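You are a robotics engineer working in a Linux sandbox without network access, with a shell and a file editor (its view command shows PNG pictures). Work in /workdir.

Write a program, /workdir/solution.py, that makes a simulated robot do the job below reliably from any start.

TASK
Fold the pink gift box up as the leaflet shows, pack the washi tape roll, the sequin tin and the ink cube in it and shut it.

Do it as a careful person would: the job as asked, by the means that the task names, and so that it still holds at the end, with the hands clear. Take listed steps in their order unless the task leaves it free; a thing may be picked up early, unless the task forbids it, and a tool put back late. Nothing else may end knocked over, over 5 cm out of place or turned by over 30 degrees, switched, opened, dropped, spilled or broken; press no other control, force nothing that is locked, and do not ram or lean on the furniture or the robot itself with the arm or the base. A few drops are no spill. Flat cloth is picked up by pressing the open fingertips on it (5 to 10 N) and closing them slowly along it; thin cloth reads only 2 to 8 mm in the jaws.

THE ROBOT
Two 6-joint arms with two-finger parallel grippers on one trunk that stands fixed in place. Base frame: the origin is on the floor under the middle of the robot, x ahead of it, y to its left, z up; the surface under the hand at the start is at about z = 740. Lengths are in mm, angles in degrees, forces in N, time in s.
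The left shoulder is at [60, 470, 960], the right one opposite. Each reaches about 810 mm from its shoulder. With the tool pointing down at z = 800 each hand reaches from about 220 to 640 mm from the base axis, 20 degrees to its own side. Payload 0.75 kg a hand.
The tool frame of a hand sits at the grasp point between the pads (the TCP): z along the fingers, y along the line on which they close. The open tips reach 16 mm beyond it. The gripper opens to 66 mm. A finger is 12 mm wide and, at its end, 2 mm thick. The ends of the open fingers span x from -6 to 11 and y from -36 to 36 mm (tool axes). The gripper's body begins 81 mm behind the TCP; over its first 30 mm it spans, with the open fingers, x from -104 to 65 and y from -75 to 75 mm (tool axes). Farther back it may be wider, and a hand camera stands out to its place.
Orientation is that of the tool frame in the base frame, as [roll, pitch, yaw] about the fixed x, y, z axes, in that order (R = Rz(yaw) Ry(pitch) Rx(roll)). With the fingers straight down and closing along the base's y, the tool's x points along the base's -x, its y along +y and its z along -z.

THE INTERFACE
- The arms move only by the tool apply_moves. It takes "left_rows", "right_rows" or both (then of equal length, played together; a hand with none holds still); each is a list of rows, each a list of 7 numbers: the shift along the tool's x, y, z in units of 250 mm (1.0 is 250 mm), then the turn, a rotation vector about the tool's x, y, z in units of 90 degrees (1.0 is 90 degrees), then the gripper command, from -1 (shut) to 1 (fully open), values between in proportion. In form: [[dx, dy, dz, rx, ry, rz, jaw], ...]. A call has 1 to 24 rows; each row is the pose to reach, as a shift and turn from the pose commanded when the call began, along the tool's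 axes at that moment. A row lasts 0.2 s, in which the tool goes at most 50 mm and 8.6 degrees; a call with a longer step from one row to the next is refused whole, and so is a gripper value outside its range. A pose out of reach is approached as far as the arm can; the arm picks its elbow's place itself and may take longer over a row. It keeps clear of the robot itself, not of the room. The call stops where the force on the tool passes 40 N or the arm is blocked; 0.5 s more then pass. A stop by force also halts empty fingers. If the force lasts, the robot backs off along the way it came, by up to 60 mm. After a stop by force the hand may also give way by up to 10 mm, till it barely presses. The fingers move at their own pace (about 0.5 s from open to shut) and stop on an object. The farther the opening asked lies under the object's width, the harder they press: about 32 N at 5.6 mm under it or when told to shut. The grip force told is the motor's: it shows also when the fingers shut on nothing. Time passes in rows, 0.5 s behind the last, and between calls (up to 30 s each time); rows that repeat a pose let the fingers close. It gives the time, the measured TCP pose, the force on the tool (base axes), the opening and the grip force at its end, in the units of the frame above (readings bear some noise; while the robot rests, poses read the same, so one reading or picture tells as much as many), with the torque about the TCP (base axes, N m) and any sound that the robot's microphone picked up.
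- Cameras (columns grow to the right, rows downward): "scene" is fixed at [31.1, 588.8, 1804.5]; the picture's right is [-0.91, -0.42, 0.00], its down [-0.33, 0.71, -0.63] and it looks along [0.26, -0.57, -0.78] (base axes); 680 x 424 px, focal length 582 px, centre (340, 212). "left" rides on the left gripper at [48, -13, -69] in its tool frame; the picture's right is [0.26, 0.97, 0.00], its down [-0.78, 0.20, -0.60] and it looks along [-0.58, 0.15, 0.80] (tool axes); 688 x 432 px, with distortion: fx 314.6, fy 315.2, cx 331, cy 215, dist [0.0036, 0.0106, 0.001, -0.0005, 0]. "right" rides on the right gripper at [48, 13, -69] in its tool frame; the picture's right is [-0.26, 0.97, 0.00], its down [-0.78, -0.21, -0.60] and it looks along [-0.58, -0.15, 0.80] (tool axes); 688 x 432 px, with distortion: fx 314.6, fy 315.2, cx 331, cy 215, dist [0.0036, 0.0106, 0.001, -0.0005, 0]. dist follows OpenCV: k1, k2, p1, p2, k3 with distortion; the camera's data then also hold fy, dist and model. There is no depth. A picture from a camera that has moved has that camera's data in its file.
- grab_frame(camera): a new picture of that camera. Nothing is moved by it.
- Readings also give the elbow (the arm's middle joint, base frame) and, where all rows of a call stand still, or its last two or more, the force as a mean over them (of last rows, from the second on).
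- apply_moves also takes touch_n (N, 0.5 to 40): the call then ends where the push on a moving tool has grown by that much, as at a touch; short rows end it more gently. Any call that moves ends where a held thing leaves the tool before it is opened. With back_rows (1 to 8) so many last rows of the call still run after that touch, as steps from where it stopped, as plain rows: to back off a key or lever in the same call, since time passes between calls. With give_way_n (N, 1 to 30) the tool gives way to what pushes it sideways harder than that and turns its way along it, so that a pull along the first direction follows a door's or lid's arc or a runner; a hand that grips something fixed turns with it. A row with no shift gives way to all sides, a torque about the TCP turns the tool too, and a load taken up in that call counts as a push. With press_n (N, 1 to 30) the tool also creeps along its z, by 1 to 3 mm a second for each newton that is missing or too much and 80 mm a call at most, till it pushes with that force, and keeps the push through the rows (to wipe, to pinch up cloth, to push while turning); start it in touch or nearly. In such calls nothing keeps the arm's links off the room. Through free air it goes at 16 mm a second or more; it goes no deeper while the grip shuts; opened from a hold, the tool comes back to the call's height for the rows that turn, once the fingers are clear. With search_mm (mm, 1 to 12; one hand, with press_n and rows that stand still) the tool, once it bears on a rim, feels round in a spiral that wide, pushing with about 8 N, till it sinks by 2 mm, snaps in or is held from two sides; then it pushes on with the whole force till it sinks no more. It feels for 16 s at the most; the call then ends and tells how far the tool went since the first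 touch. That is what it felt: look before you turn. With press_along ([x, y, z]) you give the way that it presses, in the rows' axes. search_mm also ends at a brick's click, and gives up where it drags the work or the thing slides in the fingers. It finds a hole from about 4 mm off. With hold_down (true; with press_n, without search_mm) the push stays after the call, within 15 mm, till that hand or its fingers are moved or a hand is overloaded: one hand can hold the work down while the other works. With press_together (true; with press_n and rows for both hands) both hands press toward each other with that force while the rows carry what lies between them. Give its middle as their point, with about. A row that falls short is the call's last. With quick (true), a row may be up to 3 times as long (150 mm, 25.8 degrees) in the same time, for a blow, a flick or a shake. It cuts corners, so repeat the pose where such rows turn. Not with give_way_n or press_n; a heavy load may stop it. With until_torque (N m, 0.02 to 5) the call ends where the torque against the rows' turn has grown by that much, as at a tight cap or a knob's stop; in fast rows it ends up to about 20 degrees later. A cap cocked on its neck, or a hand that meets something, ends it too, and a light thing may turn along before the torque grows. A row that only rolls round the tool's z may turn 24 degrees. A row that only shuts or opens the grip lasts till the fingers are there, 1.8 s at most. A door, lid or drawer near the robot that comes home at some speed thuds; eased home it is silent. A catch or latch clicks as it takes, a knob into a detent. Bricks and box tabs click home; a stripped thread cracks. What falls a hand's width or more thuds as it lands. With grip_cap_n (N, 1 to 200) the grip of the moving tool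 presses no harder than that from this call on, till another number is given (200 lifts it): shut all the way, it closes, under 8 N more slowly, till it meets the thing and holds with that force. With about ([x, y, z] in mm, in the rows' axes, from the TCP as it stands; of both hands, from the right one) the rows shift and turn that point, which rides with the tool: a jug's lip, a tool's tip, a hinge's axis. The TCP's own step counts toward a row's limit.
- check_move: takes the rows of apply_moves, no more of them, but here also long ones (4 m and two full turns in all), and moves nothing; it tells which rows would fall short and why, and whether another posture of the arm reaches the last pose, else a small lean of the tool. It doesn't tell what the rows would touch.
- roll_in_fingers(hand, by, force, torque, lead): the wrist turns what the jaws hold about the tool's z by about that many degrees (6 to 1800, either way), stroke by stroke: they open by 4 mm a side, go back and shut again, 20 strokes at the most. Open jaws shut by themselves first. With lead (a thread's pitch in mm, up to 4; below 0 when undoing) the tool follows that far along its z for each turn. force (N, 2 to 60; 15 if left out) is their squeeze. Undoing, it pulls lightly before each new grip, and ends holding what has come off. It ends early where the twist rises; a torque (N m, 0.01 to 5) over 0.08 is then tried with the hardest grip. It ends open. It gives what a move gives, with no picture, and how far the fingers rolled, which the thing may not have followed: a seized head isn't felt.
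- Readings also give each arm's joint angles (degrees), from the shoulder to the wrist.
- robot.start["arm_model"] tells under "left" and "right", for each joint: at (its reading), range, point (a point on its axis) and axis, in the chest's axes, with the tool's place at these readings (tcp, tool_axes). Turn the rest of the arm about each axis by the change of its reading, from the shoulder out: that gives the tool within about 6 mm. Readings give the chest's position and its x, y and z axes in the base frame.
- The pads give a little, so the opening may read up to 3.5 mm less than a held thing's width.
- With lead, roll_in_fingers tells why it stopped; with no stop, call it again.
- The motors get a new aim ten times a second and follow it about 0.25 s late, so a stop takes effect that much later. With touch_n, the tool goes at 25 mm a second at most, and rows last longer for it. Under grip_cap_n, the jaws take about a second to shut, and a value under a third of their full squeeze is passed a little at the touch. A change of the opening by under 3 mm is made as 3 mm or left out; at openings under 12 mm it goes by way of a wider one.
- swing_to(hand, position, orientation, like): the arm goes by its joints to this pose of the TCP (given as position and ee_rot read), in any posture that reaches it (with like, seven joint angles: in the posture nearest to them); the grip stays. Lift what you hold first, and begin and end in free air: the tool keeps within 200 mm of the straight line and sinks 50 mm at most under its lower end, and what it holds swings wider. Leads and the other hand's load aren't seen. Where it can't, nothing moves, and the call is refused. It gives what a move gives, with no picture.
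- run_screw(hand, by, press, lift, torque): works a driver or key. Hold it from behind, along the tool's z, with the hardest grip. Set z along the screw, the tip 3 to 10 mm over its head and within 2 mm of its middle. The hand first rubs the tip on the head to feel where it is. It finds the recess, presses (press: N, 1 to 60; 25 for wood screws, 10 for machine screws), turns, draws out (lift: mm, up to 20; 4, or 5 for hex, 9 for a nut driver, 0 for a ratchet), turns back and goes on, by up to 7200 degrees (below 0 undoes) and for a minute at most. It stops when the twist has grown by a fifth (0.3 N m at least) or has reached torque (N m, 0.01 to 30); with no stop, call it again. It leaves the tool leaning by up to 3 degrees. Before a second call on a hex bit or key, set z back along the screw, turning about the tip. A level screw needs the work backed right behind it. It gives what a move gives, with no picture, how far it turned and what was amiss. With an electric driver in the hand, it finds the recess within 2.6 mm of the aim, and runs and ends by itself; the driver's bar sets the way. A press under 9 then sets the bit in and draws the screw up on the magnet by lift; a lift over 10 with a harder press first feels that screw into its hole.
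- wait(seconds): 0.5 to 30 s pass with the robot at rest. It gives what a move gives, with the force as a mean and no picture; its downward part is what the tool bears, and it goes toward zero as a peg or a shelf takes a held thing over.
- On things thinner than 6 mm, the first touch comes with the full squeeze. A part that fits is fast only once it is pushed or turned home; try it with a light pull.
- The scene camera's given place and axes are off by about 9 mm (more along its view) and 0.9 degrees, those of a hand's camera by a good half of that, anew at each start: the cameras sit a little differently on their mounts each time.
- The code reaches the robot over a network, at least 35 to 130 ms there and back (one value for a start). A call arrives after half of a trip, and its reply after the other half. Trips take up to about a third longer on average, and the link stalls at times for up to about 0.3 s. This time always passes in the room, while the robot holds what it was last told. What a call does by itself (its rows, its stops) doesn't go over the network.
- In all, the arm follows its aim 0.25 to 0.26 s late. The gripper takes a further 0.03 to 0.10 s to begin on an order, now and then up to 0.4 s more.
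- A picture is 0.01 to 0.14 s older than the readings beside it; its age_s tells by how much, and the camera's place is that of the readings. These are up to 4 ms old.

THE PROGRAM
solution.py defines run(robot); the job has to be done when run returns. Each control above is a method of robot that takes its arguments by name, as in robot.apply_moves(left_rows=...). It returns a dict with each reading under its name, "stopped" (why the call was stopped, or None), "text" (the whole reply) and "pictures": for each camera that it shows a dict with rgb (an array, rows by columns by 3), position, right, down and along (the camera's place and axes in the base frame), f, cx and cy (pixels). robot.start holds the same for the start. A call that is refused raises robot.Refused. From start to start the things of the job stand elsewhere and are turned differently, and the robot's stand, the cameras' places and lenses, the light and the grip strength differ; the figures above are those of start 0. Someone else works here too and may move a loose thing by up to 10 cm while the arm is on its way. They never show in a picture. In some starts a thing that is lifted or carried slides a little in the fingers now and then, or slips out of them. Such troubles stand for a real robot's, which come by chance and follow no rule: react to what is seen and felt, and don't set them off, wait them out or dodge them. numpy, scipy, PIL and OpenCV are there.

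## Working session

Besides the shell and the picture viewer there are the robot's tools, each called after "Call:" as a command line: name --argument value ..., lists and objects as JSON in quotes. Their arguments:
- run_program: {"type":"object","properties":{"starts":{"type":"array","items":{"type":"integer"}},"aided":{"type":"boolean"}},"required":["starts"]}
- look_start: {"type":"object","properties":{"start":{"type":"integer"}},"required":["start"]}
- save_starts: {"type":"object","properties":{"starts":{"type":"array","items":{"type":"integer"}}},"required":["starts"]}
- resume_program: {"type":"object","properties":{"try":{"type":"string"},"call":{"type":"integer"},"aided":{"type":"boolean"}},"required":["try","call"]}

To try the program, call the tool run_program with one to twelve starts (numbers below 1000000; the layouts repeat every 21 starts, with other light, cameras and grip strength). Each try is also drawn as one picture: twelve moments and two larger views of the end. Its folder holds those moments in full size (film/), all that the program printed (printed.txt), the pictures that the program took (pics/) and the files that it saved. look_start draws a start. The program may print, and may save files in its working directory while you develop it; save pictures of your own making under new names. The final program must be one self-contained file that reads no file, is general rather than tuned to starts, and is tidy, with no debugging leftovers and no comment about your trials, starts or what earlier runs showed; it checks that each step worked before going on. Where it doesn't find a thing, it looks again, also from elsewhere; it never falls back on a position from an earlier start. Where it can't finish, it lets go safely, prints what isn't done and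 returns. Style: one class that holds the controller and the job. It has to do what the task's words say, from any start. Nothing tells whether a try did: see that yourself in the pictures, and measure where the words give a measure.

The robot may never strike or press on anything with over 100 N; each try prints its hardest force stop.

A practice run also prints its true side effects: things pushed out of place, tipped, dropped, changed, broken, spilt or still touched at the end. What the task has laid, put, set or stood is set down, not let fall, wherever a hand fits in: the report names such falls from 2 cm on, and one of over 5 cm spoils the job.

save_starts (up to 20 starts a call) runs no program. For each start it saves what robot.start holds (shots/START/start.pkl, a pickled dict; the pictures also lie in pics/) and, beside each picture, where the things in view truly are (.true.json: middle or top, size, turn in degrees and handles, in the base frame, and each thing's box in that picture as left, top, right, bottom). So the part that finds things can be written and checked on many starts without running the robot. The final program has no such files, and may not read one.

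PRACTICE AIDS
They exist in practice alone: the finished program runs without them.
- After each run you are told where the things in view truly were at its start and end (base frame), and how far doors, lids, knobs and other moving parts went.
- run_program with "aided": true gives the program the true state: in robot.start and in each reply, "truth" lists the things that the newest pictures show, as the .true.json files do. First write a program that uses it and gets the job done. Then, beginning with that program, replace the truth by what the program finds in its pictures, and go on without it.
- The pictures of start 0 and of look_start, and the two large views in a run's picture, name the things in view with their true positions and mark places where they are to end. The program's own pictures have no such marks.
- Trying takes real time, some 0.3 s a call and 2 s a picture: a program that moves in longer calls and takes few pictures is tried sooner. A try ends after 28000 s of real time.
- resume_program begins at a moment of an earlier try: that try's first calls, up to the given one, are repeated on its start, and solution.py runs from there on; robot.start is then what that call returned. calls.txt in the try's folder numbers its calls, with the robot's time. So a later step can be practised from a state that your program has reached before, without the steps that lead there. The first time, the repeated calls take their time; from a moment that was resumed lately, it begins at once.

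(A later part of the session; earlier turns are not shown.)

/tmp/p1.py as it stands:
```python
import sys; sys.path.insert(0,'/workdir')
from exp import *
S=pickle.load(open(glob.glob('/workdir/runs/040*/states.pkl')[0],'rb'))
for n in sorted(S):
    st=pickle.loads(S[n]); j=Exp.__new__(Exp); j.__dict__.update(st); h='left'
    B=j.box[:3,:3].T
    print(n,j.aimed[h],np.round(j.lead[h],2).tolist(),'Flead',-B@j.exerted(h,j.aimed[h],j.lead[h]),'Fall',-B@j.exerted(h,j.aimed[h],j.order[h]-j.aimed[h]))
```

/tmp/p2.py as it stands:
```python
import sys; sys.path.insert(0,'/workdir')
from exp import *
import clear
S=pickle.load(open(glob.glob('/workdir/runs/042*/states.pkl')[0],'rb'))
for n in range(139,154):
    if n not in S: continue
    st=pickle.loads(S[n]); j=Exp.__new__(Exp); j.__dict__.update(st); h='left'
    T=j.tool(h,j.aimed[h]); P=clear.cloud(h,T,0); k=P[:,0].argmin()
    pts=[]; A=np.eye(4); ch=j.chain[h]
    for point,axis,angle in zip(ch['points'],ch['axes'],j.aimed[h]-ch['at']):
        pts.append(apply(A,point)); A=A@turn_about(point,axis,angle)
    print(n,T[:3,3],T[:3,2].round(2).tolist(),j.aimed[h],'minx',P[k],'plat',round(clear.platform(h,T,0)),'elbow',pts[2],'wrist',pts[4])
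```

```bash
cd /workdir && sed -n 800,1110p p2.py
```

```text
            held(s, a) for a in np.linspace(start, top, 6)])
        self.swing("right", posture, 30, held(slant, start))
        self.settle("right", held(slant, start), 1.5)
        self.shut_on("right", held(slant, start), 3)
        for part in np.array_split(np.linspace(start, top, 16), 2):
            self.move(speed=110, right=[held(slant, a) for a in part])
        self.wait(5)
        self.angles[name] = rest
        self.move(speed=110, right=[held(slant, a) for a in np.linspace(top, rest, 6)]
                  + [Stop(held(slant, rest), jaw=22), held(slant, rest, 60)])

    def overbend_wing(self, name, top, width=37):
        """Hold a standing wing between its edge and its crease and turn it so far that it springs back upright."""
        C, start, rest = self.crease(name, -205), self.angles[name], sprung_back(top)

        def held(angle, out=0.0):
            return backed(self.holding(C, angle - 95, -11, 68, -Y, width / 2 - 1), out)

        self.swing("right", self.posture("right", held(start, 55), held(start), held(top)), width + 22, held(start))
        self.settle("right", held(start), 1.5)
        self.move(rest=5, options={"grip_cap_n": 14}, right=[Stop(held(start), jaw=0)])
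        for part in np.array_split(np.linspace(start, top, 12), 3):
            if self.opening("right") < width - 12:
                raise Failed("the wing slipped from the fingers")
            self.move(speed=90, right=[held(a) for a in part])
        self.wait(5)
        self.angles[name] = rest
        self.move(speed=90, right=[held(a) for a in np.linspace(top, rest, 5)])
        self.move(right=[Stop(held(rest), jaw=width + 22), held(rest, 55)], jaw={"right": width})

    # ------------------------------------------------------------ packing

    def spot_thing(self, view, name):
        """Where a picture shows a thing standing: its place, and whether that is in the box."""
        for level in (CARD, 0.0):
            place = find_thing(view, self.camera(view), THINGS[name], level)
            if place is not None:
                x, y, _ = apply(inv(self.box), np.r_[place[:2], TABLE_Z])
                if (abs(x) < 78 and abs(y) < 68) == (level > 0):
                    return place, level > 0
        return None, False

    def search(self, name):
        """Look over the table, and then into the box, for a thing; gives its place and the picture."""
        for x, y, distance in ((430, -320, 330), (570, -310, 280), (320, -310, 280), (330, -170, 300),
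                               (520, -170, 300), (400, -430, 300), (*self.box[:2, 3], 260), (540, 0, 300)):
            target = np.array([x, y, TABLE_Z + 10])
            view = self.look_at("right", target, np.degrees(np.arctan2(y + 470, x - 60)) + 10, 12, distance)
            place, _ = self.spot_thing(view, name)
            if place is not None:
                return place, view
        raise Failed(f"the {name} was not found")

    def crowding(self, view, place, heading):
        """The share of the open fingers' landing places that a picture shows to be taken."""
        spots = [(x, side * y, 10) for x in (-8, 0, 8) for y in (30, 37, 44) for side in (-1, 1)]
        pixels = project(view, apply(inv(self.camera(view)) @ on_table(*place[:2], heading), spots))
        return np.mean((sample(np.ptp(view["colour"], axis=2), pixels) > 0.25) * (sample(view["shown"], pixels) > 0.5))

    def free_spot(self, name):
        """The thing's own spot on the floor, or the nearest one that leaves room for it and the fingers."""
        thing = THINGS[name]
        spots = np.array([thing.spot] + [(x, y) for x in range(-34, 35, 4) for y in range(-24, 33, 4)], float)
        room = np.full(len(spots), 4.0)
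        for other, there in self.packed.items():
            for x, radius in ((0, thing.width / 2), (thing.width / 2 + 8, 8), (-thing.width / 2 - 8, 8)):
                apart = np.linalg.norm(spots + (x, 0) - there, axis=1) - radius - THINGS[other].width / 2
                room = np.minimum(room, apart)
        return spots[np.argmax(room - 0.01 * np.linalg.norm(spots - thing.spot, axis=1))]

    def pack(self, name):
        """Take a thing from the table and set it down on the box's floor."""
        thing, spot = THINGS[name], self.free_spot(name)
        self.park("left")
        place, view = self.search(name)

        def grasp(heading, lean):
            return finger_at(aim(heading, lean), apply(on_table(*place[:2], heading), (2, 0, 6)))

        def laid(lean):
            return self.box @ finger_at(aim(90, lean), np.r_[spot, CARD + 6] + 2 * Y)

        def path_for(way):
            T, L = grasp(*way), laid(way[1])
            return [backed(T, 55), T, shifted(T, 150 * Z), shifted(L, 120 * Z), L]

        natural = np.degrees(np.arctan2(place[1] + 470, place[0] - 60)) + 15
        turns = (place[2] - natural) % 90 - np.array([0, 90]) if thing.square else np.arange(-40, 61, 20)
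        (heading, lean), posture = self.choose(
            "right", [(natural + turn, lean) for turn in turns for lean in (12, 20, 28, 36)], path_for,
            lambda way: 12 * way[1] + 2 * abs(way[0] - natural) + 1500 * self.crowding(view, place, way[0]))
        self.swing("right", posture, 66)
        near, inside = self.spot_thing(self.look("right"), name)
        if near is None or np.linalg.norm((near - place)[:2]) > 20:
            raise Failed(f"the {name} has moved")
        heading += (near[2] - place[2] + 45) % 90 - 45 if thing.square else 0
        place = near
        T, L = shifted(grasp(heading, lean), CARD * inside * Z), laid(lean)
        self.move(right=[shifted(T, 26 * Z)])
        self.settle("right", shifted(T, 26 * Z), 1.5)
        self.move(speed=60, right=[T])
        self.settle("right", T, 1.5)
        self.shut_on("right", T)
        if abs(self.opening("right") + 2 - thing.width) > 7:
            raise Failed(f"the {name} was missed")
        self.carrying = True
        self.move(right=[shifted(T, 45 * Z)])
        self.swing("right", self.posture("right", shifted(L, 60 * Z), L), 0)
        self.settle("right", shifted(L, 55 * Z), 1.5)
        if self.opening("right") < thing.width - 12:
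            raise Failed(f"the {name} slipped from the fingers")
        self.move(speed=50, right=[shifted(L, 4 * Z), Stop(shifted(L, -Z), -3 * Z)])
        self.carrying, wide = False, self.opening("right") + 11
        self.move(speed=70, right=[Stop(L, jaw=wide - 8), Stop(L, jaw=wide), L, shifted(L, 70 * Z)])

    def take_stock(self):
        """Look into the box for the things that stand in it."""
        views = [self.look_at("right", apply(self.box, (0, 0, 10)), place_of(self.box)[2] + heading, 0, 250)
                 for heading in (70,)]
        for name in THINGS:
            place, inside = self.spot_thing(views[0], name)
            if inside:
                self.packed[name] = apply(inv(self.box), np.r_[place[:2], TABLE_Z])[:2]

    # ------------------------------------------------------------ shutting

    def at_rim(self, y, z):
        return self.box @ finger_at(aim(-90, 45), (0, y, z))

    def pushing_lid(self, back, lid, clear=0.0):
        """The tool pose at which the shut fingers touch the lid's outside."""
        lean = np.interp(back + lid, (60, 120, 180), (55, 48, 40))
        reach = np.interp(back + lid, (60, 120, 150), (115, 95, 78))
        return self.touching("lid", {"back": back, "lid": lid}, self.box[:3, :3] @ aim(85, lean, 90),
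                             (0, -116.6 - reach), clear)

    def astride_lid(self, lid, flap):
        """The tool pose with one finger on the lid and one on the outside of its flap."""
        angles = {"back": 90, "lid": lid, "flap": flap}
        P = self.panel("lid", angles)
        lower = apply(inv(P) @ self.panel("flap", angles), (0, -275.8, 0))
        span = np.array([0, np.sqrt(42 ** 2 - lower[2] ** 2), -lower[2]])
        return P @ finger_at(tool_axes(np.cross(X, span), span, -X), lower + span / 2)

    def pressing_lid(self, lid):
        R = self.box[:3, :3] @ aim(-90, 8, -90)
        return finger_at(R, apply(self.panel("lid", {"back": 90, "lid": lid}), (0, -214, 0)),
                         -30 * np.sign(R[:, 1] @ self.box[:3, 1]))

    def behind_back(self, clear):
        return self.box @ finger_at(aim(90, 45), (0, -77 - clear, 33))

    def shut_lid(self):
        """Swing the lid over, bend its flap in above the rim and press the lid home."""
        back, lid, flap, inward = self.angles["back"], self.angles["lid"], self.angles["flap"], -self.box[:3, 1]
        rim, astride, behind = self.at_rim, self.astride_lid, self.behind_back
        self.swing("left", self.posture("left", rim(65, 110), rim(61, 52)), 0, rim(65, 58))
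        self.settle("left", rim(65, 58), 1)
        self.move(speed=40, left=[rim(65, 52), Stop(rim(65, 52), -12 * Z)])
        way = [self.pushing_lid(b, a) for b, a in ((back, lid), (60, 12), (78, 17), (90, 36), (90, 48), (90, 58))
               if b + a >= back + lid]
        first = self.pushing_lid(back, lid, 22)
        self.swing("right", self.posture("right", shifted(first, 30 * inward + 80 * Z), first, *way), 0,
                   shifted(first, 30 * inward), first)
        for T in way:
            self.move(speed=60, right=[T])
        self.angles.update(back=90, lid=58)
        self.move(speed=60, left=[rim(65, 52), rim(70, 60), rim(110, 90)])
        self.swing("left", self.posture("left", backed(astride(58, flap), 40), astride(78, 105)), 42,
                   backed(astride(58, flap), 10))
        self.settle("left", backed(astride(58, flap), 10), 1.5)
        self.move(speed=50, left=[astride(58, flap), Stop(astride(66, flap), -Z)])
        self.angles.update(lid=66)
        self.move(right=[self.pushing_lid(90, 58, 20)])
        self.swing("right", self.posture("right", shifted(behind(25), 30 * Z), behind(0)), 60, behind(10))
        self.settle("right", behind(10), 1.5)
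        self.move(speed=40, right=[behind(0)])
        self.settle("right", behind(0), 1.5)
        self.move(speed=30, rest=2, left=[astride(68, 85), Stop(astride(70, 105), 2 * inward)])
        self.settle("left", astride(70, 105), 1.5)
        self.move(speed=30, rest=2, left=[Stop(astride(78, 102), 2 * inward - 2 * Z)])
        self.move(speed=50, left=[Stop(self.pressing_lid(78), -2 * Z, 60)])
        self.move(speed=40, rest=3, left=[Stop(self.pressing_lid(90), -5 * Z)], right=[behind(0), behind(4)])
        self.wait(5)
        self.move(speed=60, left=[self.pressing_lid(90), shifted(self.pressing_lid(90), 90 * Z)], right=[behind(50)])
        self.angles.update(back=88, lid=92, flap=86)

    # ------------------------------------------------------------ the order of the work

    def is_at(self, place, *within):
        return (np.abs(place_of(self.box) - place) < within).all()

    def wall_steps(self):
        """The unfinished steps up to the locked front wall, as (title, creases it may move, action)."""
        def at(span, title, *step):
            move, (x, y, yaw) = f"move the box to {title}", place_of(self.box)
            there = span[0] < x < span[1] and abs(y - 48) < 15 and abs(yaw - 5) < 5
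            if there or self.tries[move] > self.tries[title] + 1:
                return title, *step
            return move, (), lambda: self.bring((np.clip(x, span[0] + 14, span[1] - 14), 48, 5))

        a, spans = self.angles, {"near": FOR_NEAR, "far": FOR_FAR}
        if not any(a[ear] > 45 for ear in EARS):
            for side in SIDES:
                if a[side] < 17:
                    yield at(FOR_BOTH, f"lift the {side}", [side], lambda: self.pinch_up(side))
            for side in reversed(SIDES):
                if a[side] < 48:
                    yield at(spans[side.split()[0]], f"stand the {side} up", [side], lambda: self.stand_side(side))
            for side in reversed(SIDES):
                title = f"square the {side}"
                if a[side] < 89 - self.tries[title]:
                    yield at(FOR_ANY, title, [side] + [ear for ear in EARS if PANELS[ear][0] == side],
                             lambda: self.press_side(side, min(159 + 3 * self.tries[title], 168)))
                if a[side] > 93.5 + self.tries[f"ease the {side} back"]:
                    yield at(FOR_ANY, f"ease the {side} back", [side], lambda: self.press_side(side, a[side]))
        if a["front"] < 60:
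            for ear in EARS:
                title = f"fold the {ear} in"
                if a[ear] < 86 - 2 * self.tries[title] and a["front"] < 10:
                    yield at(spans[ear.split()[0]], title, [ear],
                             lambda: self.fold_ear(ear, min(157 + 3 * self.tries[title], 163)))
            if a["front"] < 10 and a["rim"] + a["inner"] < 17:
                yield at(FOR_ANY, "lift the inner wall", ["rim"], lambda: self.pinch_up("rim"))
            for side in SIDES:
                title = f"push the {side} upright"
                if a[side] < 89 and self.tries[title] <= self.tries["roll the front wall over"]:
                    yield at(FOR_ANY, title, [side], lambda: self.press_side(side, 97))
        if a["front"] < 35 and a["rim"] + a["inner"] > 60:
            yield at(FOR_ANY, "raise the front wall", FRONT, self.raise_front)
        if a["front"] < 80 or a["rim"] + a["inner"] < 150:
            yield at(FOR_ANY, "roll the front wall over", FRONT, self.roll_front)
        yield "seat the tabs", FRONT, self.press_front_home

    def lid_steps(self):
        """The unfinished steps from the back wall to the shut lid."""
        def at(place, title, *step):
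            if self.handle is None or not self.is_at(place, 10, 10, 4):
                return f"slide the box to {title}", LID, lambda: self.slide_to(place)
            return title, *step

        a = self.angles
        if a["back"] + a["lid"] < 20:
            yield at((415, 60, 0), "raise the back wall", LID, self.raise_back)
        if a["back"] + a["lid"] < 70:
            for wing in WINGS:
                if a[wing] < 55:
                    yield at(FOR_WINGS, f"fold the {wing} in", [wing],
                             lambda: self.turn_leaf(wing, -205, 15, -Y, (55,), 122))
            for wing in WINGS:
                title = f"square the {wing}"
                if a[wing] < 86 - 2 * self.tries[title]:
                    yield at(FOR_WINGS, title, [wing],
                             lambda: self.overbend_wing(wing, min(158 + 3 * self.tries[title], 164)))
            if a["flap"] < 45:
                yield at(FOR_FLAP, "fold the flap in", [*LID, "flap"],
                         lambda: self.turn_leaf("flap", -10, 14, -X, range(10, 41, 10), 112, 12))
        if a["back"] + a["lid"] < 172:
            if not self.is_at(FOR_PACKING, 15, 15, 7):
                yield "slide the box to pack it", LID, lambda: self.slide_to(FOR_PACKING)
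            if self.handle is not None:
                yield "let go of the box", LID, self.let_go_of_front
            for name in THINGS:
                if name not in self.packed:
                    yield f"pack the {name}", (), lambda: self.pack(name)
            yield "shut the lid", [*LID, "flap"], self.shut_lid

    def next_step(self):
        a = self.angles
        standing = a["front"] > 80 and a["rim"] + a["inner"] > 150
        locked = standing and (self.clicks >= 2 or self.tries["seat the tabs"] >= 2)
        return next(self.lid_steps() if locked else self.wall_steps(), None)

    def take(self, title, creases, action):
        """Do one step, then look at what came of it."""
        try:
            action()
        except Failed as failure:
            print(f"Trying to {title}: {failure}.")
            self.back_off()
        self.tries[title] += 1
        if title.startswith("pack"):
            self.take_stock()
        self.observe(creases)

    def work(self):
        title = "find the box"
        try:
            if self.box is None:
                self.survey()
                self.observe()
            while step := self.next_step():
                title = step[0]
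                if self.tries[title] >= 7:
                    raise Failed("it did not work in seven tries")
                self.take(*step)
            print("The box is folded, packed and shut.")
        except Failed as failure:
            print(f"Not done: {title}, and the steps after it ({failure}).")
            self.back_off()
        for hand in HANDS:
            try:
                self.park(hand)
            except Failed as failure:
                print(f"The {hand} hand could not be parked ({failure}).")


def run(robot):
    GiftBoxJob(robot).work()
```

```bash
cd /workdir && sed -n 1,260p p1.py
```

```text
"""Folds the pink gift box, packs the tape roll, the tin and the ink cube in it and shuts it.

The hand cameras are calibrated on the flat blank. From then on the robot fits a model
of the folded card to new pictures after every step and takes the first step of the
leaflet that the pictures show to be unfinished. Lengths are in mm, angles in degrees.
"""
import re
from collections import Counter, namedtuple

import cv2
import numpy as np
from scipy.ndimage import map_coordinates
from scipy.optimize import least_squares
from scipy.spatial.transform import Rotation

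HANDS = ("left", "right")
OTHER = {"left": "right", "right": "left"}
SIGN = {"left": 1, "right": -1}
X, Y, Z = np.eye(3)
TABLE_Z = 740.0

# ---------------------------------------------------------------- poses


def sin(degrees):
    return np.sin(np.radians(degrees))


def cos(degrees):
    return np.cos(np.radians(degrees))


def unit(v):
    v = np.asarray(v, float)
    return v / np.maximum(np.linalg.norm(v, axis=-1, keepdims=True), 1e-9)


def rot(axis, degrees=1.0):
    """Rotation about an axis, or by a rotation vector in degrees."""
    return cv2.Rodrigues(np.radians(np.asarray(axis, float) * degrees))[0]


def rotvec(R):
    return Rotation.from_matrix(R).as_rotvec(degrees=True)


def pose(p=(0, 0, 0), R=np.eye(3)):
    T = np.eye(4)
    T[:3, :3], T[:3, 3] = R, p
    return T


def inv(T):
    return pose(-T[:3, :3].T @ T[:3, 3], T[:3, :3].T)


def apply(T, points):
    return np.asarray(points, float) @ T[:3, :3].T + T[:3, 3]


def turn_about(point, axis, degrees):
    R = rot(axis, degrees)
    return pose(point - R @ point, R)


def shifted(T, shift):
    return pose(shift) @ T


def backed(T, distance):
    """A tool pose drawn back along the fingers."""
    return T @ pose((0, 0, -distance))


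def nudged(T, change):
    """A pose shifted and turned in place by a 6-vector."""
    return pose(T[:3, 3] + change[:3], rot(change[3:6]) @ T[:3, :3])


def blend(A, B, u):
    R = A[:3, :3] @ rot(rotvec(A[:3, :3].T @ B[:3, :3]) * u)
    return pose(A[:3, 3] + (B[:3, 3] - A[:3, 3]) * u, R)


def gap(A, B):
    """Distance and angle between two poses."""
    return np.linalg.norm(A[:3, 3] - B[:3, 3]), np.linalg.norm(rotvec(A[:3, :3].T @ B[:3, :3]))


def on_table(x, y, yaw):
    return pose((x, y, TABLE_Z), rot(Z, yaw))


def place_of(T):
    return np.r_[T[:2, 3], rotvec(T[:3, :3])[2]]


# ---------------------------------------------------------------- arms and hands

JOINTS = [0, 1, 3, 4, 5, 6]
STICTION = np.array([0.13, 0.8, 0.45, 0.2, 0.2, 0.2])  # how far a joint rests short of its order
STIFFNESS = np.array([90, 265, 227, 25, 37, 20.0])  # N m per radian
TIP = 16.3
FULL_GRIP = {"grip_cap_n": 200}
MOUNT = {
    "left": pose((47.7, -12.5, -70.2), np.transpose(
        [(.2556, .9668, .0005), (-.7757, .2056, -.5967), (-.5770, .1521, .8025)])),
    "right": pose((47.7, 12.7, -69.0), np.transpose(
        [(-.2571, .9664, 0), (-.7757, -.2063, -.5964), (-.5764, -.1533, .8027)])),
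}

# A point of a path: the tool's pose (or joint angles to swing to), the force to exert there,
# the opening, and the least and most that the motors are to press down.
Stop = namedtuple("Stop", "pose load jaw firm", defaults=((), None, None))


def arm_chain(start, hand):
    model = start["arm_model"][hand]
    chest = pose(start["chest position"], np.array(start["chest axes"]).T)
    tool = Rotation.from_matrix(np.array(model["tool_axes"]).T).as_matrix()
    limits = np.array(model["range"])[JOINTS] + [3, -3]
    limits[2, 0] = 19.0
    return dict(at=np.array(model["at"])[JOINTS], limits=limits,
                points=apply(chest, np.array(model["point"])[JOINTS]),
                axes=unit(np.array(model["axis"])[JOINTS] @ chest[:3, :3].T),
                tool=chest @ pose(model["tcp"], tool))


def forward(chain, q):
    """The tool's pose and its Jacobian (mm and rad, per rad) at joint angles q."""
    T, points, axes = np.eye(4), [], []
    for point, axis, angle in zip(chain["points"], chain["axes"], q - chain["at"]):
        points.append(apply(T, point))
        axes.append(T[:3, :3] @ axis)
        T = T @ turn_about(point, axis, angle)
    T = T @ chain["tool"]
    return T, np.vstack([np.cross(axes, T[:3, 3] - points).T, np.transpose(axes)])


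def inverse(chain, goal, q):
    """Joint angles near q for a tool pose, and by how much they miss it."""
    weight = np.array([1, 1, 1, 200, 200, 200.0])
    for _ in range(60):
        T, J = forward(chain, q)
        error = np.r_[goal[:3, 3] - T[:3, 3], np.radians(rotvec(goal[:3, :3] @ T[:3, :3].T))] * weight
        if np.linalg.norm(error) < 0.02:
            break
        J = J * weight[:, None]
        step = np.degrees(np.linalg.solve(J.T @ J + 9 * np.eye(6), J.T @ error))
        q = np.clip(q + step * min(1, 15 / np.abs(step).max()), *chain["limits"].T)
    return q, np.linalg.norm(error)


def aim(heading, lean, roll=0.0):
    """Fingers down, leaned towards a heading; at roll 0 the camera trails."""
    return rot(Z, heading) @ rot(Y, -lean) @ np.diag([-1.0, 1, -1]) @ rot(Z, roll)


def tool_axes(fingers, closing, back):
    """The tool's axes from where the fingers point and close; the camera is on the side of back."""
    z = unit(fingers)
    x = unit(np.cross(closing, z))
    x = x if x @ back > 0 else -x
    return np.transpose([x, np.cross(z, x), z])


def placed(R, on_tool, point):
    """The tool pose that brings a point of the tool to a point."""
    return pose(np.asarray(point, float) - R @ on_tool, R)


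def finger_at(R, point, side=0.0):
    """The tool pose that puts a fingertip, so far off the tool's middle, at a point."""
    return placed(R, (3, side, TIP), point)


def viewpoint(hand, target, R, distance):
    """The tool pose that shows a target in the part of the picture that the fingers leave clear."""
    return placed(R, MOUNT[hand][:3, 3] + distance * unit([-0.36, 0.1 * SIGN[hand], 0.93]), target)


def finger_points(sides=(-1, 1)):
    """Points on the shut fingers, or on one, in the tool frame; the first is the middle of the tips."""
    return np.array([(3, 0, TIP)] + [
        (x, side * y, TIP - u) for u in range(0, 40, 2) for side in sides
        for x in (-2 - 0.19 * u, 8.1 + 0.21 * u) for y in (0.3, 1.6 + 0.43 * u)])


def finger_outline(opening):
    """Points, directions and outward normals of the fingers' outline near the tips."""
    points, along, outward = [], [], []
    for s in (-1, 1):
        y = s * (opening / 2 + 0.3)
        for u in np.arange(2.0, 24, 2):
            points += [(-2 - 0.19 * u, y, TIP - u), (8.1 + 0.21 * u, y + s * (1.3 + 0.43 * u), TIP - u)]
            along += [(-0.19, 0, -1), (0.21, s * 0.43, -1)]
            outward += [-X, X]
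        for x in np.linspace(0, 6, 8):
            points.append((x, y, TIP))
            along.append(X)
            outward.append(Z)
    return np.array(points), np.array(along), np.array(outward)


def hand_spheres(hand, opening):
    """Spheres (x, y, z, radius) that fill out a gripper in its tool frame; twelve are the fingers."""
    fingers = [(3, side * (opening / 2 + 0.8 + 0.215 * u), TIP - u, 4 + 0.2 * u)
               for side in (-1, 1) for u in (4, 13, 24, 38, 56, 80)]
    return np.array(fingers + [(5, y, -104, 29) for y in (-34, 0, 34)] + [
        (-78, 0, -108, 31), (-45, 0, -108, 31), (50, MOUNT[hand][1, 3], -83, 20),
        (0, 0, -150, 36), (0, 0, -200, 40)])


def room_distance(points):
    """How far points are from the robot's platform, the leaflet's place and the things on the right."""
    x, y, z = points.T
    height = z - TABLE_Z
    return np.min([np.hypot(np.maximum(x - 205, 0), np.maximum(height - 90, 0)),
                   0.87 * (600 + 0.57 * height - x),
                   np.hypot(np.maximum(y + 240, 0), np.maximum(height - 24, 0)),
                   np.hypot(np.maximum(y + 400, 0), np.maximum(height - 75, 0)),
                   np.linalg.norm(np.maximum([560 - x, y + 390, height - 185], 0), axis=0)], 0)


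# ---------------------------------------------------------------- the box
# Box frame: origin on the table under the middle of the floor, y towards the
# front wall, x towards the far side wall.

CARD = 3.0


def both_halves(half):
    return half + [(-x, y) for x, y in half[::-1]]


def box_panels():
    """name: (parent, point on the crease, crease axis, flat outline)."""
    panels = {
        "floor": (None, None, None, both_halves([(81.5, -71.5), (81.5, 71.5)])),
        "front": ("floor", (0, 71.5), X, both_halves([(83, 71.5), (83, 116.8)])),
        "rim": ("front", (0, 116.8), X, both_halves([(79, 116.8), (79, 123.3)])),
        "inner": ("rim", (0, 123.3), X, both_halves(
            [(79, 123.3), (76.7, 166.3), (64, 166.3), (62, 168.8), (28, 168.8), (26, 166.3)])),
        "back": ("floor", (0, -71.5), -X, both_halves([(81.5, -116.6), (81.5, -71.5)])),
        "lid": ("back", (0, -116.6), -X, both_halves([(77.8, -249.8), (77.8, -116.6)])),
        "flap": ("lid", (0, -249.8), -X, both_halves([(60.5, -285.5), (72.5, -249.8)])),
    }
    for side, s in (("far", 1), ("near", -1)):
        for name, parent, point, axis, outline in (
            ("side", "floor", (81.5, 0), -s * Y,
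             [(81.5, -68.2), (126.6, -68.2), (126.6, 68.2), (81.5, 68.2)]),
            ("front ear", side + " side", (0, 68.2), X,
             [(85.5, 68.2), (124.6, 68.2), (124.6, 106.8), (115.6, 126.8), (85.5, 126.8)]),
            ("back ear", side + " side", (0, -68.2), -X,
             [(85.5, -120), (114.5, -120), (124.6, -101), (124.6, -68.2), (85.5, -68.2)]),
            ("wing", "lid", (77.1, 0), -s * Y,
             [(77.1, -243), (114, -228.5), (114, -165), (106.5, -148.5), (98, -136), (86.5, -125.8),
              (77.1, -122.5)]),
        ):
            panels[side + " " + name] = (parent, (s * point[0], point[1]), axis,
```

```bash
cd /workdir && cat dev2.py solution.py build.sh
```

```text
"""dev wrapper: logs estimates against the truth, saves states for resuming"""
import pickle,time,glob,sys,traceback
import main
from main import *
np.set_printoptions(precision=1,suppress=True,linewidth=200)
import builtins; OUT=[]
def print(*a,**k):
    l=' '.join(map(str,a)); OUT.append(l); open('trace.txt','a').write(l+'\n')
main.print=print
TN={n:'pink gift box '+{'front':'front wall','rim':'wall top','inner':'inner wall','back':'back wall','flap':'lid flap'}.get(n,n).replace(' wing',' lid wing').replace('near','right').replace('far','left') for n in CREASES}
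def sh(n): return {'front':'FW','rim':'RIM','inner':'IN','back':'BW','lid':'LID','flap':'FLAP'}.get(n) or n[0]+''.join(w[0].upper() for w in n.split()[1:])
class Wrap:
    def __init__(s,r,n=0): s.r=r; s.start=r.start; s.Refused=r.Refused; s.n=n; s.truth={}; s.got(r.start)
    def got(s,o):
        T=o.get('truth')
        if T is not None:
            for t in (T if isinstance(T,list) else T['things']): s.truth[t['name']]=dict(t,n=s.n)
    def __getattr__(s,k):
        f=getattr(s.r,k)
        def g(**a):
            t=time.time(); s.n+=1; o=f(**a); s.got(o); CALLS.append((s.n,k,time.time()-t,o.get('clock'),len(o.get('pictures',{})))); return o
        return g
STATES={}; LOG=[]; CALLS=[]
class Dev(GiftBoxJob):
    last={}; watch=()
    def true_angles(s,since=0): return {n:s.robot.truth[TN[n]]['now'] for n in CREASES if TN[n] in s.robot.truth and s.robot.truth[TN[n]]['n']>=since}
    def true_place(s):
        t=s.robot.truth.get('pink gift box')
        return None if t is None else np.r_[t['centre'][:2],t['yaw']%360-180]
    def note(s): STATES[s.robot.n]=pickle.dumps({k:v for k,v in s.__dict__.items() if k not in('robot','reply','q')})
    def dump(s): pickle.dump(LOG,open('log.pkl','wb')); pickle.dump(STATES,open('states.pkl','wb')); pickle.dump(CALLS,open('calls.pkl','wb'))
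    def look(s,h):
        v=GiftBoxJob.look(s,h); v['n']=s.robot.n
        LOG.append(dict(n=s.robot.n,view={k:x for k,x in v.items() if k not in('light','shown','votes','colour','layers','coarse')},cam=s.camera(v),box=s.box,angles=dict(s.angles),truth=dict(s.robot.truth),tools={k:s.tool(k) for k in HANDS}))
        return v
    def fit(s,views,creases=()):
        LOG[-1]['fit']=([v['n'] for v in views],tuple(creases))
        ok=GiftBoxJob.fit(s,views,creases)
        if not ok: print(f'  #{s.robot.n} FIT FAILED',s.true_place(),place_of(s.box))
        return ok
    def calibrate(s,views):
        t=time.time(); ok=GiftBoxJob.calibrate(s,views); tp=s.true_place()
        s.gauge=np.zeros(3) if tp is None else place_of(s.box)-tp
        print(f'#{s.robot.n} cal',ok,place_of(s.box),'gauge',s.gauge,'offs',*s.offset.values(),f'{time.time()-t:.0f}s'); return ok
    def report(s,tag,creases=(),since=0):
        T=s.true_angles(since); tp=s.true_place(); out=[]
        for n in CREASES:
            t=T.get(n)
            if n in creases or (t is not None and (abs(t-s.angles[n])>4 or abs(t-s.last.get(n,0))>3)):
                out.append(f"{sh(n)}{s.angles[n]:.0f}"+(f"({t:.0f})" if t is not None else ''))
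        s.last={**s.last,**T}
        d='' if tp is None else place_of(s.box)-tp-s.gauge
        d='' if tp is None or np.abs(d).max()<2.5 else f'ERR{d}'
        print(f"#{s.robot.n} t{s.reply['clock']:.0f} {tag}:",place_of(s.box).round().astype(int),d,*out)
    most=4
    def take(s,title,creases,action):
        if s.tries[title]>=s.most or s.reply['clock']>s.limit: raise SystemExit
        s.note(); n0=s.robot.n; s.title=title
        try: GiftBoxJob.take(s,title,creases,action)
        finally: s.report(f'{title} (from {n0})',creases,s.robot.n-6)
        if title.startswith('pack'): print('   packed',{k[:4]:v for k,v in s.packed.items()},'true',{n[:4]:apply(inv(s.box),np.array(s.robot.truth[n]['centre'])+np.r_[s.gauge[:2],0]) for n in THINGS if n in s.robot.truth})
        s.note()
        if title in s.until: raise SystemExit
    until=(); limit=1e9
    def back_off(s):
        print(f'  at #{s.robot.n}',[f'{f.name}:{f.lineno}' for f in traceback.extract_tb(sys.exc_info()[2])[1:4]])
        GiftBoxJob.back_off(s)
    def tell(s,tag,h,cam=None):
        n=s.robot.n; r=s.reply; b=s.box[:3,:3].T
        if cam=='scene': s.robot.grab_frame(camera=cam)
        elif cam: s.look(cam)
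        T=s.true_angles(n+1); out=[f'{sh(k)}{t:.0f}' for k,t in T.items() if abs(t-s.last.get(k,0))>1.2]; s.last={**s.last,**{k:t for k,t in T.items() if abs(t-s.last.get(k,0))>1.2}}
        print(f'  #{n}',tag,h[0],apply(inv(s.box)@s.tool(h),(3,0,TIP)).round().astype(int).tolist(),'F',(b@r[h+'_contact_force']).round().astype(int).tolist(),'op',r[h+'_opening'],round(r[h+'_grip_force']),*out,*([s.true_place(),s.robot.truth['pink gift box']['tilt']] if cam else []),*[l for l in r['text'].split('\n') if 'heard' in l])
    def move(s,*a,**k):
        try: GiftBoxJob.move(s,*a,**k)
        finally:
            f=sys._getframe(1)
            if f.f_code.co_name in s.watch:
                for h in HANDS:
                    if h in k: s.tell(f'{f.f_code.co_name}:{f.f_lineno}',h,(h if s.watch[f.f_code.co_name]=='own' else s.watch[f.f_code.co_name]) if h==[x for x in HANDS if x in k][-1] else None)
def start(robot,cls=Dev,run=None,call=None,**attrs):
    if run is None: j=cls(Wrap(robot))
    else:
        j=cls.__new__(cls); j.robot=Wrap(robot,call); j.q={}
        j.__dict__.update(pickle.loads(pickle.load(open(glob.glob(f'/workdir/runs/{run}*/states.pkl')[0],'rb'))[call]))
        c=j.clicks; j.read(robot.start); j.clicks=c; j.until=(); j.watch=()
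    j.__dict__.update(attrs); t=time.time()
    try: j.work()
    except SystemExit: pass
    finally: j.dump(); builtins.print(f'real {time.time()-t:.0f}s cpu {time.process_time():.0f}s',[l[:110] for l in OUT if l[0]!=' '][-2:])
import sys; sys.path.insert(0,'/workdir')
from dev2 import *
import x_pinch
W=dict.fromkeys('press_side fold_ear roll_front seat_tabs raise_front raise_back overbend_wing shut_lid pack'.split(),'own')
def run(robot):
    if robot.start['clock']>0: start(robot,run='078_start4',call=424,watch=W,until=('roll the front wall over',))
    else: start(robot,cls=x_pinch.P,watch={'bring':None})
#!/bin/bash
cd /workdir && cat p1.py p2.py > main.py && python -c "import main" && awk 'length>120{print FILENAME": "FNR": "length}' main.py
```

```bash
cd /workdir && sed -n 260,620p p1.py
```

```text
            panels[side + " " + name] = (parent, (s * point[0], point[1]), axis,
                                         [(s * x, y) for x, y in outline][::s])
    return panels


def half_planes(outline):
    """The sides of an outline's convex hull, as rows (a, b, c) with a x + b y + c > 0 outside."""
    hull = cv2.convexHull(np.float32(outline))[:, 0].astype(float)
    out = unit(np.roll(hull, -1, 0) - hull) @ [[0, -1], [1, 0]]
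    return np.resize(np.c_[out, -(hull * out).sum(1)], (7, 3))


PANELS = box_panels()
NAMES = list(PANELS)
CREASES = NAMES[1:]
FLAT = dict.fromkeys(CREASES, 0.0)
BOUNDS = np.array([half_planes(panel[3]) for panel in PANELS.values()])
CORNERS = [np.c_[panel[3], np.full(len(panel[3]), CARD / 2)] for panel in PANELS.values()]


def beyond(name, points):
    """How far points of the flat blank lie outside a panel."""
    bounds = BOUNDS[NAMES.index(name)]
    return (points[..., :2] @ bounds[:, :2].T + bounds[:, 2]).max(-1)


def panel_poses(angles):
    """For each panel, the map from the flat blank into the folded box frame."""
    poses = {"floor": np.eye(4)}
    for name in CREASES:
        parent, point, axis, _ = PANELS[name]
        poses[name] = poses[parent] @ turn_about(np.r_[point, CARD / 2], axis, angles[name])
    return poses


def stacked(angles):
    return np.array(list(panel_poses(angles).values()))


def card_distance(poses, points):
    """How far points in the box frame are from the card."""
    nearest = np.full(len(points), np.inf)
    for name, T in poses.items():
        local = apply(inv(T), points)
        over = np.abs(local[:, 2] - CARD / 2) - CARD / 2
        nearest = np.minimum(nearest, np.hypot(np.maximum(beyond(name, local), 0), np.maximum(over, 0)))
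    return nearest


def sprung_back(top):
    """The angle at which a crease rests after it was held at an angle."""
    return 0.655 * (top - 11)


def outline_points(step=4.0):
    """Points on the panels' rims: their panel, place, direction, and whether on a crease."""
    samples = []
    for index, (name, corners) in enumerate(zip(NAMES, CORNERS)):
        parent = PANELS[name][0]
        kin = [n for n, panel in PANELS.items() if panel[0] == name or n == parent]
        for a, b in zip(corners, np.roll(corners, -1, 0)):
            along = unit(b - a)
            for u in np.arange(2.5, np.linalg.norm(b - a) - 2, step):
                joined = [n for n in kin if beyond(n, a + along * u + np.cross(along, Z)) <= 0]
                if parent not in joined:
                    samples.append((index, a + along * u, along, bool(joined)))
    return [np.array(column) for column in zip(*samples)]


OUTLINE = outline_points()

# ---------------------------------------------------------------- pictures


def project(lens, local):
    depth = np.maximum(local[..., 2], 1e-3)
    x, y = np.clip(local[..., 0] / depth, -4, 4), np.clip(local[..., 1] / depth, -4, 4)
    k1, k2, p1, p2, _ = lens.get("dist", np.zeros(5))
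    r = x * x + y * y
    grow = 1 + k1 * r + k2 * r * r
    u = x * grow + 2 * p1 * x * y + p2 * (r + 2 * x * x)
    v = y * grow + 2 * p2 * x * y + p1 * (r + 2 * y * y)
    return np.stack([lens["f"] * u + lens["cx"], lens.get("fy", lens["f"]) * v + lens["cy"]], -1)


def sample(image, pixels):
    return map_coordinates(image, [pixels[..., 1], pixels[..., 0]], order=1, cval=np.nan)


def analyse(picture):
    """A picture with its brightness (1 is the table), its pinkness (1 is the card) and what the robot leaves shown."""
    rgb = cv2.GaussianBlur(picture["rgb"].astype(np.float32), (0, 0), 0.7)
    logs = np.log(rgb + 12)
    light = rgb.max(2) / np.percentile(rgb.mean(2), 92)
    magenta = logs @ (1, -2, 1)
    pink = (magenta - min(np.percentile(magenta[light > 0.6], 15), 0.05)) / 0.4
    plain = (light > 0.6) & (np.abs(pink) < 0.25) & (np.ptp(logs, axis=2) < 0.35)
    white = np.median(rgb[plain], 0) if plain.sum() > 500 else np.full(3, rgb.max())
    tint = rgb / white @ (1, -2, 1)
    tint /= np.median(tint[pink > 0.7]) if (pink > 0.7).sum() > 500 else 0.4
    dark = np.uint8((light < 0.42) & (pink < 0.85) & (logs[..., 1] - logs[..., 0] < 0.3))
    shown = 1.0 - cv2.dilate(cv2.morphologyEx(dark, cv2.MORPH_OPEN, np.ones((6, 6))), np.ones((5, 5)))
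    votes = np.float32(np.clip(4 * pink - 2, -1, 1) * shown)
    return dict(picture, light=light, shown=shown, votes=votes, colour=logs - np.log(white + 12),
                layers=np.float32(np.dstack([tint, logs.mean(2), pink, shown])),
                coarse=cv2.resize(votes, None, fx=0.5, fy=0.5, interpolation=cv2.INTER_AREA))


def softened(errors, scale):
    """Errors reshaped so that least squares on them ignores outliers."""
    return np.sign(errors) * np.sqrt(np.log1p((errors / scale) ** 2))


def peaks(strength, offsets, preferred):
    """Along each row: the offset of the most preferred peak, and its strength."""
    k = np.clip(preferred.argmax(1), 1, len(offsets) - 2)
    a, b, c = (strength[np.arange(len(k)), k + i] for i in (-1, 0, 1))
    return offsets[k] + 0.25 * np.clip((a - c) / np.minimum(a - 2 * b + c, -1e-9), -2, 2), b


def image_normals(lens, local, along, outward):
    pixels = project(lens, local)
    normals = unit(project(lens, local + 0.2 * along) - pixels) @ [[0, -1], [1, 0]]
    side = ((project(lens, local + 0.2 * outward) - pixels) * normals).sum(1)
    return pixels, normals * np.where(side < 0, -1, 1)[:, None]


def each(poses, points):
    """Each point moved by its own pose."""
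    return np.einsum("nij,nj->ni", poses[:, :3, :3], points) + poses[:, :3, 3]


def card_depths(poses, rays):
    """How far along each ray from the camera each panel lies; inf where the ray misses it."""
    back = poses[:, :3, :3].transpose(0, 2, 1)
    eye, rays = -back @ poses[:, :3, 3:], back @ rays.T
    u = (CARD / 2 - eye[:, 2]) / np.where(np.abs(rays[:, 2]) < 1e-6, 1e-6, rays[:, 2])
    outside = BOUNDS[..., :2] @ (eye[:, :2] + u[:, None] * rays[:, :2]) + BOUNDS[..., 2:]
    return np.where((u > 0) & (outside.max(1) <= 0), u, np.inf)


def card_outline(view, poses):
    """The edges that a camera sees of panels posed in its frame.

    Gives their panel, flat point, pixel and outward normal, and whether card lies beyond them.
    """
    panel, points, along, crease = OUTLINE
    R = poses[panel, :3, :3]
    rays, tangent, up = each(poses[panel], points), np.einsum("nij,nj->ni", R, along), R[:, :, 2]
    out, side = np.cross(tangent, up), unit(np.cross(tangent, rays))
    side *= np.where((side * out).sum(1) < 0, -1, 1)[:, None]
    facing, cut_shows = -(unit(rays) * up).sum(1), -(unit(rays) * out).sum(1) > 0.35
    offset = np.where(crease[:, None], side, up * np.sign(facing)[:, None] * CARD / 2)
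    depths = card_depths(poses, rays + 2.5 * side)
    depths[panel, np.arange(len(panel))] = np.inf
    covered = np.isfinite(depths.min(0)) & (crease | ~cut_shows)
    keep = ((depths.min(0) > 1.02) & (card_depths(poses, rays - side).min(0) > 0.98) & (rays[:, 2] > 25)
            & np.where(crease, ~covered, np.abs(facing) > 0.08))
    pixels, normals = image_normals(view, (rays + offset)[keep], tangent[keep], side[keep])
    return panel[keep], (points + np.einsum("nji,nj->ni", R, offset))[keep], pixels, normals, covered[keep]


def edge_profiles(view, pixels, normals, covered, offsets):
    """How much each point, moved along its normal, looks like the card's edge, and whether it is shown."""
    def layers(step):
        at = np.float32(pixels[:, None] + normals[:, None] * (offsets[:, None] + step))
        return np.moveaxis(cv2.remap(view["layers"], at, None, cv2.INTER_LINEAR), 2, 0)

    if not len(pixels):
        return np.zeros((2, 0, len(offsets)))
    inner, outer = layers(-1.5), layers(1.5)
    tint, grey, pink, _ = inner - outer
    strength = np.where(covered[:, None], np.hypot(grey / 0.25, pink / 0.35) * (outer[2] > 0.4),
                        np.minimum(tint / 0.55, 1.6 * pink + 0.3))
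    shown = inner[3] * outer[3]
    return np.maximum(strength, 0) * (inner[2] > 0.4) * shown, shown


def agreement(view, poses):
    """How well the card's silhouette covers the pink, and its edges lie on edges."""
    mask = np.zeros(view["coarse"].shape, np.uint8)
    for T, corners in zip(poses, CORNERS):
        local = apply(T, corners)
        if local[:, 2].min() > 25:
            cv2.fillPoly(mask, [np.int32((project(view, local) - 0.5) * 8)], 1, shift=4)
    strength, shown = edge_profiles(view, *card_outline(view, poses)[2:], np.array([-1.0, 1.0]))
    return (0.16 * cv2.mean(view["coarse"], mask)[0] * cv2.countNonZero(mask)
            + ((np.minimum(strength, 1).max(1) - 0.35) * shown.min(1)).sum())


Matches = namedtuple("Matches", "panel flat pixels normals sought")


def match_edges(view, poses, reach):
    """The card's edges that are found within so many pixels of their places."""
    panel, flat, pixels, normals, covered = card_outline(view, poses)
    offsets = np.arange(-reach - 0.5, reach + 0.6, 0.5)
    strength, shown = edge_profiles(view, pixels, normals, covered, offsets)
    offset, strength = peaks(strength, offsets, np.tanh(strength) * (1 - 0.3 * (offsets / reach) ** 2))
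    sought = shown[:, len(offsets) // 2] > 0.9
    good = sought & (strength > 0.5)
    return Matches(panel[good], flat[good], (pixels + normals * offset[:, None])[good], normals[good],
                   sought.sum())


def misses(view, poses, found):
    return ((project(view, each(poses[found.panel], found.flat)) - found.pixels) * found.normals).sum(1)


def find_blank(views, cameras):
    """Rough place (x, y, yaw) of the flat blank in pictures, and how well it matches."""
    cell, half, votes = 4.0, 85, 0.0
    xs, ys = np.arange(150, 750, cell), np.arange(-480, 400, cell)
    grid = np.stack(np.broadcast_arrays(xs[:, None], ys[None], TABLE_Z + CARD), -1)
    for view, camera in zip(views, cameras):
        local = apply(inv(camera), grid)
        votes = votes + np.nan_to_num(sample(view["votes"], project(view, local))) * (local[..., 2] > 25)
    votes, best = np.float32(np.clip(votes, -1, 1)), (None, -np.inf)
    for yaw in np.arange(-60, 60.1, 1.5):
        shape = np.zeros((2 * half + 1, 2 * half + 1), np.float32)
        for corners in CORNERS:
            cv2.fillPoly(shape, [np.int32(((corners @ rot(Z, yaw).T)[:, 1::-1] / cell + half) * 16)], 1.0, shift=4)
        kernel = 2 * shape - cv2.dilate(shape, np.ones((13, 13)))
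        score = cv2.filter2D(votes, -1, kernel, borderType=cv2.BORDER_CONSTANT) / np.abs(kernel).sum()
        i, j = np.unravel_index(score.argmax(), score.shape)
        if score[i, j] > best[1]:
            best = (np.array([xs[i], ys[j], yaw]), score[i, j])
    return best


def lock_on(view, camera):
    """Match the flat blank in one picture whose camera is known only roughly."""
    start, change = inv(on_table(*find_blank([view], [camera])[0])) @ camera, np.zeros(6)
    flat = stacked(FLAT)
    for reach in (20, 12, 8, 4):
        found = match_edges(view, inv(nudged(start, change)) @ flat, reach)
        change = least_squares(lambda c: np.r_[
            softened(misses(view, inv(nudged(start, c)) @ flat, found), reach / 5),
            c / [5, 5, 5, 1.5, 1.5, 1.5]], change, max_nfev=10).x
    return found


def fit_mount(hand, views):
    """The camera's shift on a hand, from the open fingers' outline, and that outline's errors for any mount."""
    lens, light = views[0], np.minimum(np.max([view["light"] for view in views], 0), 0.7)
    points, along, outward = finger_outline(np.median([view["opening"] for view in views]))
    shift = np.zeros(3)

    def errors(mount):
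        return ((project(lens, apply(inv(mount), points)) - pixels) * normals).sum(1)[rise > 0.12]

    for reach in (40, 25, 12, 6, 3):
        T = inv(shifted(MOUNT[hand], shift))
        pixels, normals = image_normals(lens, apply(T, points), along @ T[:3, :3].T, outward @ T[:3, :3].T)
        offsets = np.arange(-reach - 1.5, reach + 1.6, 0.5)
        profile = sample(light, pixels[:, None] + normals[:, None] * offsets[:, None])
        rise, offsets = np.nan_to_num(profile[:, 6:] - profile[:, :-6]), offsets[3:-3]
        offset, rise = peaks(rise, offsets, rise * (1 - 0.25 * (offsets / reach) ** 2))
        pixels = pixels + normals * offset[:, None]
        shift = least_squares(lambda s: np.r_[softened(errors(shifted(MOUNT[hand], s)), reach / 4), s / 10], shift).x
    return shift, errors


def fit_box(views, cameras, place, angles, free):
    """Fit the box's place and its creases to pictures; the free creases may stand anywhere in their ranges.

    Gives the place, the angles, and the share of the edges in view that were found.
    """
    first = np.r_[place, [angles[name] for name in CREASES]]
    spread = np.r_[30, 30, 10, [12 if name in free else 2.5 for name in CREASES]]

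    def poses(x):
        folded = on_table(*x[:3]) @ stacked(dict(zip(CREASES, x[3:])))
        return [inv(camera) @ folded for camera in cameras]

    def score(x):
        return sum(map(agreement, views, poses(x))) - 2 * np.log1p(((x - first) / spread) ** 2).sum()

    def climb(x):
        best, moves = score(x), np.vstack([np.eye(3, len(x)), -np.eye(3, len(x))])
        moves[:, 2] *= 0.4
        for step in (20, 8, 3):
            for _ in range(8):
                scores = [score(x + step * move) for move in moves]
                if max(scores) <= best:
                    break
                x, best = x + step * moves[np.argmax(scores)], max(scores)
        return x

    def scan(x):
        for name, (low, high) in free.items():
            values = np.r_[x[3 + CREASES.index(name)], np.arange(low, high, 3)]
            tries = np.tile(x, (len(values), 1))
            tries[:, 3 + CREASES.index(name)] = values
            x = max(tries, key=score)
        return x

    def refine(x, reaches):
        centre = x.copy()

        def errors(x):
            seen = np.concatenate(list(map(misses, views, poses(x), found)))
            return np.r_[softened(seen, reach / 4) / 2, (x - centre) / spread]

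        for reach in reaches:
            found = [match_edges(view, seen, reach) for view, seen in zip(views, poses(x))]
            x = least_squares(errors, x, max_nfev=6).x
        return x, sum(len(f.panel) for f in found) / (sum(f.sought for f in found) + 10)

    x, _ = refine(scan(climb(first)), (12, 6, 3))
    x, share = refine(scan(x), (6, 3, 2))
    return x[:3], dict(zip(CREASES, x[3:])), share


# ---------------------------------------------------------------- the things to pack

# Its width, whether it is square, its spot on the box's floor, and its colour as
# least differences between the logarithms of red, green and blue.
Thing = namedtuple("Thing", "width square spot colour")
THINGS = {
    "washi tape roll": Thing(49, False, (-24, -24), [((-1, 1, 0), 0.28), ((-1, 0, 1), 0.2)]),
    "sequin tin": Thing(42, False, (34, 14), [((0, 1, -1), 0.62), ((-1, 1, 0), -0.45)]),
    "ink cube": Thing(35, True, (-32, 32), [((0, -1, 1), 0.33), ((-1, 0, 1), 0.08)]),
}
THING_HEIGHT = 20.0


def thing_corners(thing):
    """The corners of a thing that stands at the origin."""
    turns = np.arange(45, 405, 90 if thing.square else 12)
    ring = np.c_[cos(turns), sin(turns)] * thing.width / (np.sqrt(2) if thing.square else 2)
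    return np.array([(x, y, z) for x, y in ring for z in (1.0, THING_HEIGHT)])


def find_thing(view, camera, thing, level):
    """The place (x, y, yaw) of a thing that stands at a height over the table, or None."""
    mask = np.uint8(np.all([view["colour"] @ weights > least for weights, least in thing.colour], 0))
    mask = cv2.morphologyEx(cv2.morphologyEx(mask, cv2.MORPH_OPEN, np.ones((2, 2))), cv2.MORPH_CLOSE, np.ones((5, 5)))
    ways = np.c_[cos(np.arange(0, 360, 15)), sin(np.arange(0, 360, 15))]
    corners, best = thing_corners(thing) + level * Z, (0.55, None)
    for contour in cv2.findContours(mask, cv2.RETR_EXTERNAL, cv2.CHAIN_APPROX_SIMPLE)[0]:
        hull = cv2.convexHull(contour)[:, 0].astype(float)
        middle = (hull.min(0) + hull.max(0)) / 2
        ray = camera[:3, :3] @ np.r_[(middle - (view["cx"], view["cy"])) / view["f"], 1]
        depth = (TABLE_Z + level + THING_HEIGHT / 2 - camera[2, 3]) / min(ray[2], -1e-3)
        if depth > 520 or not 0.5 < np.ptp(hull, axis=0).max() * depth / view["f"] / thing.width < 2.2:
            continue

        def errors(place):
            pixels = project(view, apply(inv(camera) @ on_table(*place), corners))
            return ((pixels @ ways.T).max(0) - (hull @ ways.T).max(0)) * depth / view["f"]

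        for yaw in (0, 30, 60) if thing.square else (0,):
            start = np.r_[(camera[:3, 3] + depth * ray)[:2], yaw]
            place = least_squares(lambda p: np.r_[softened(errors(p), 1.5), (p - start) / 40], start).x
            error = errors(place)
            quality = np.mean(1 / (1 + (error / (1.5 + depth / 200)) ** 2))
            if error.min() > -3 - depth / 100 and quality > best[0]:
                best = (quality, place)
    return best[1]
```

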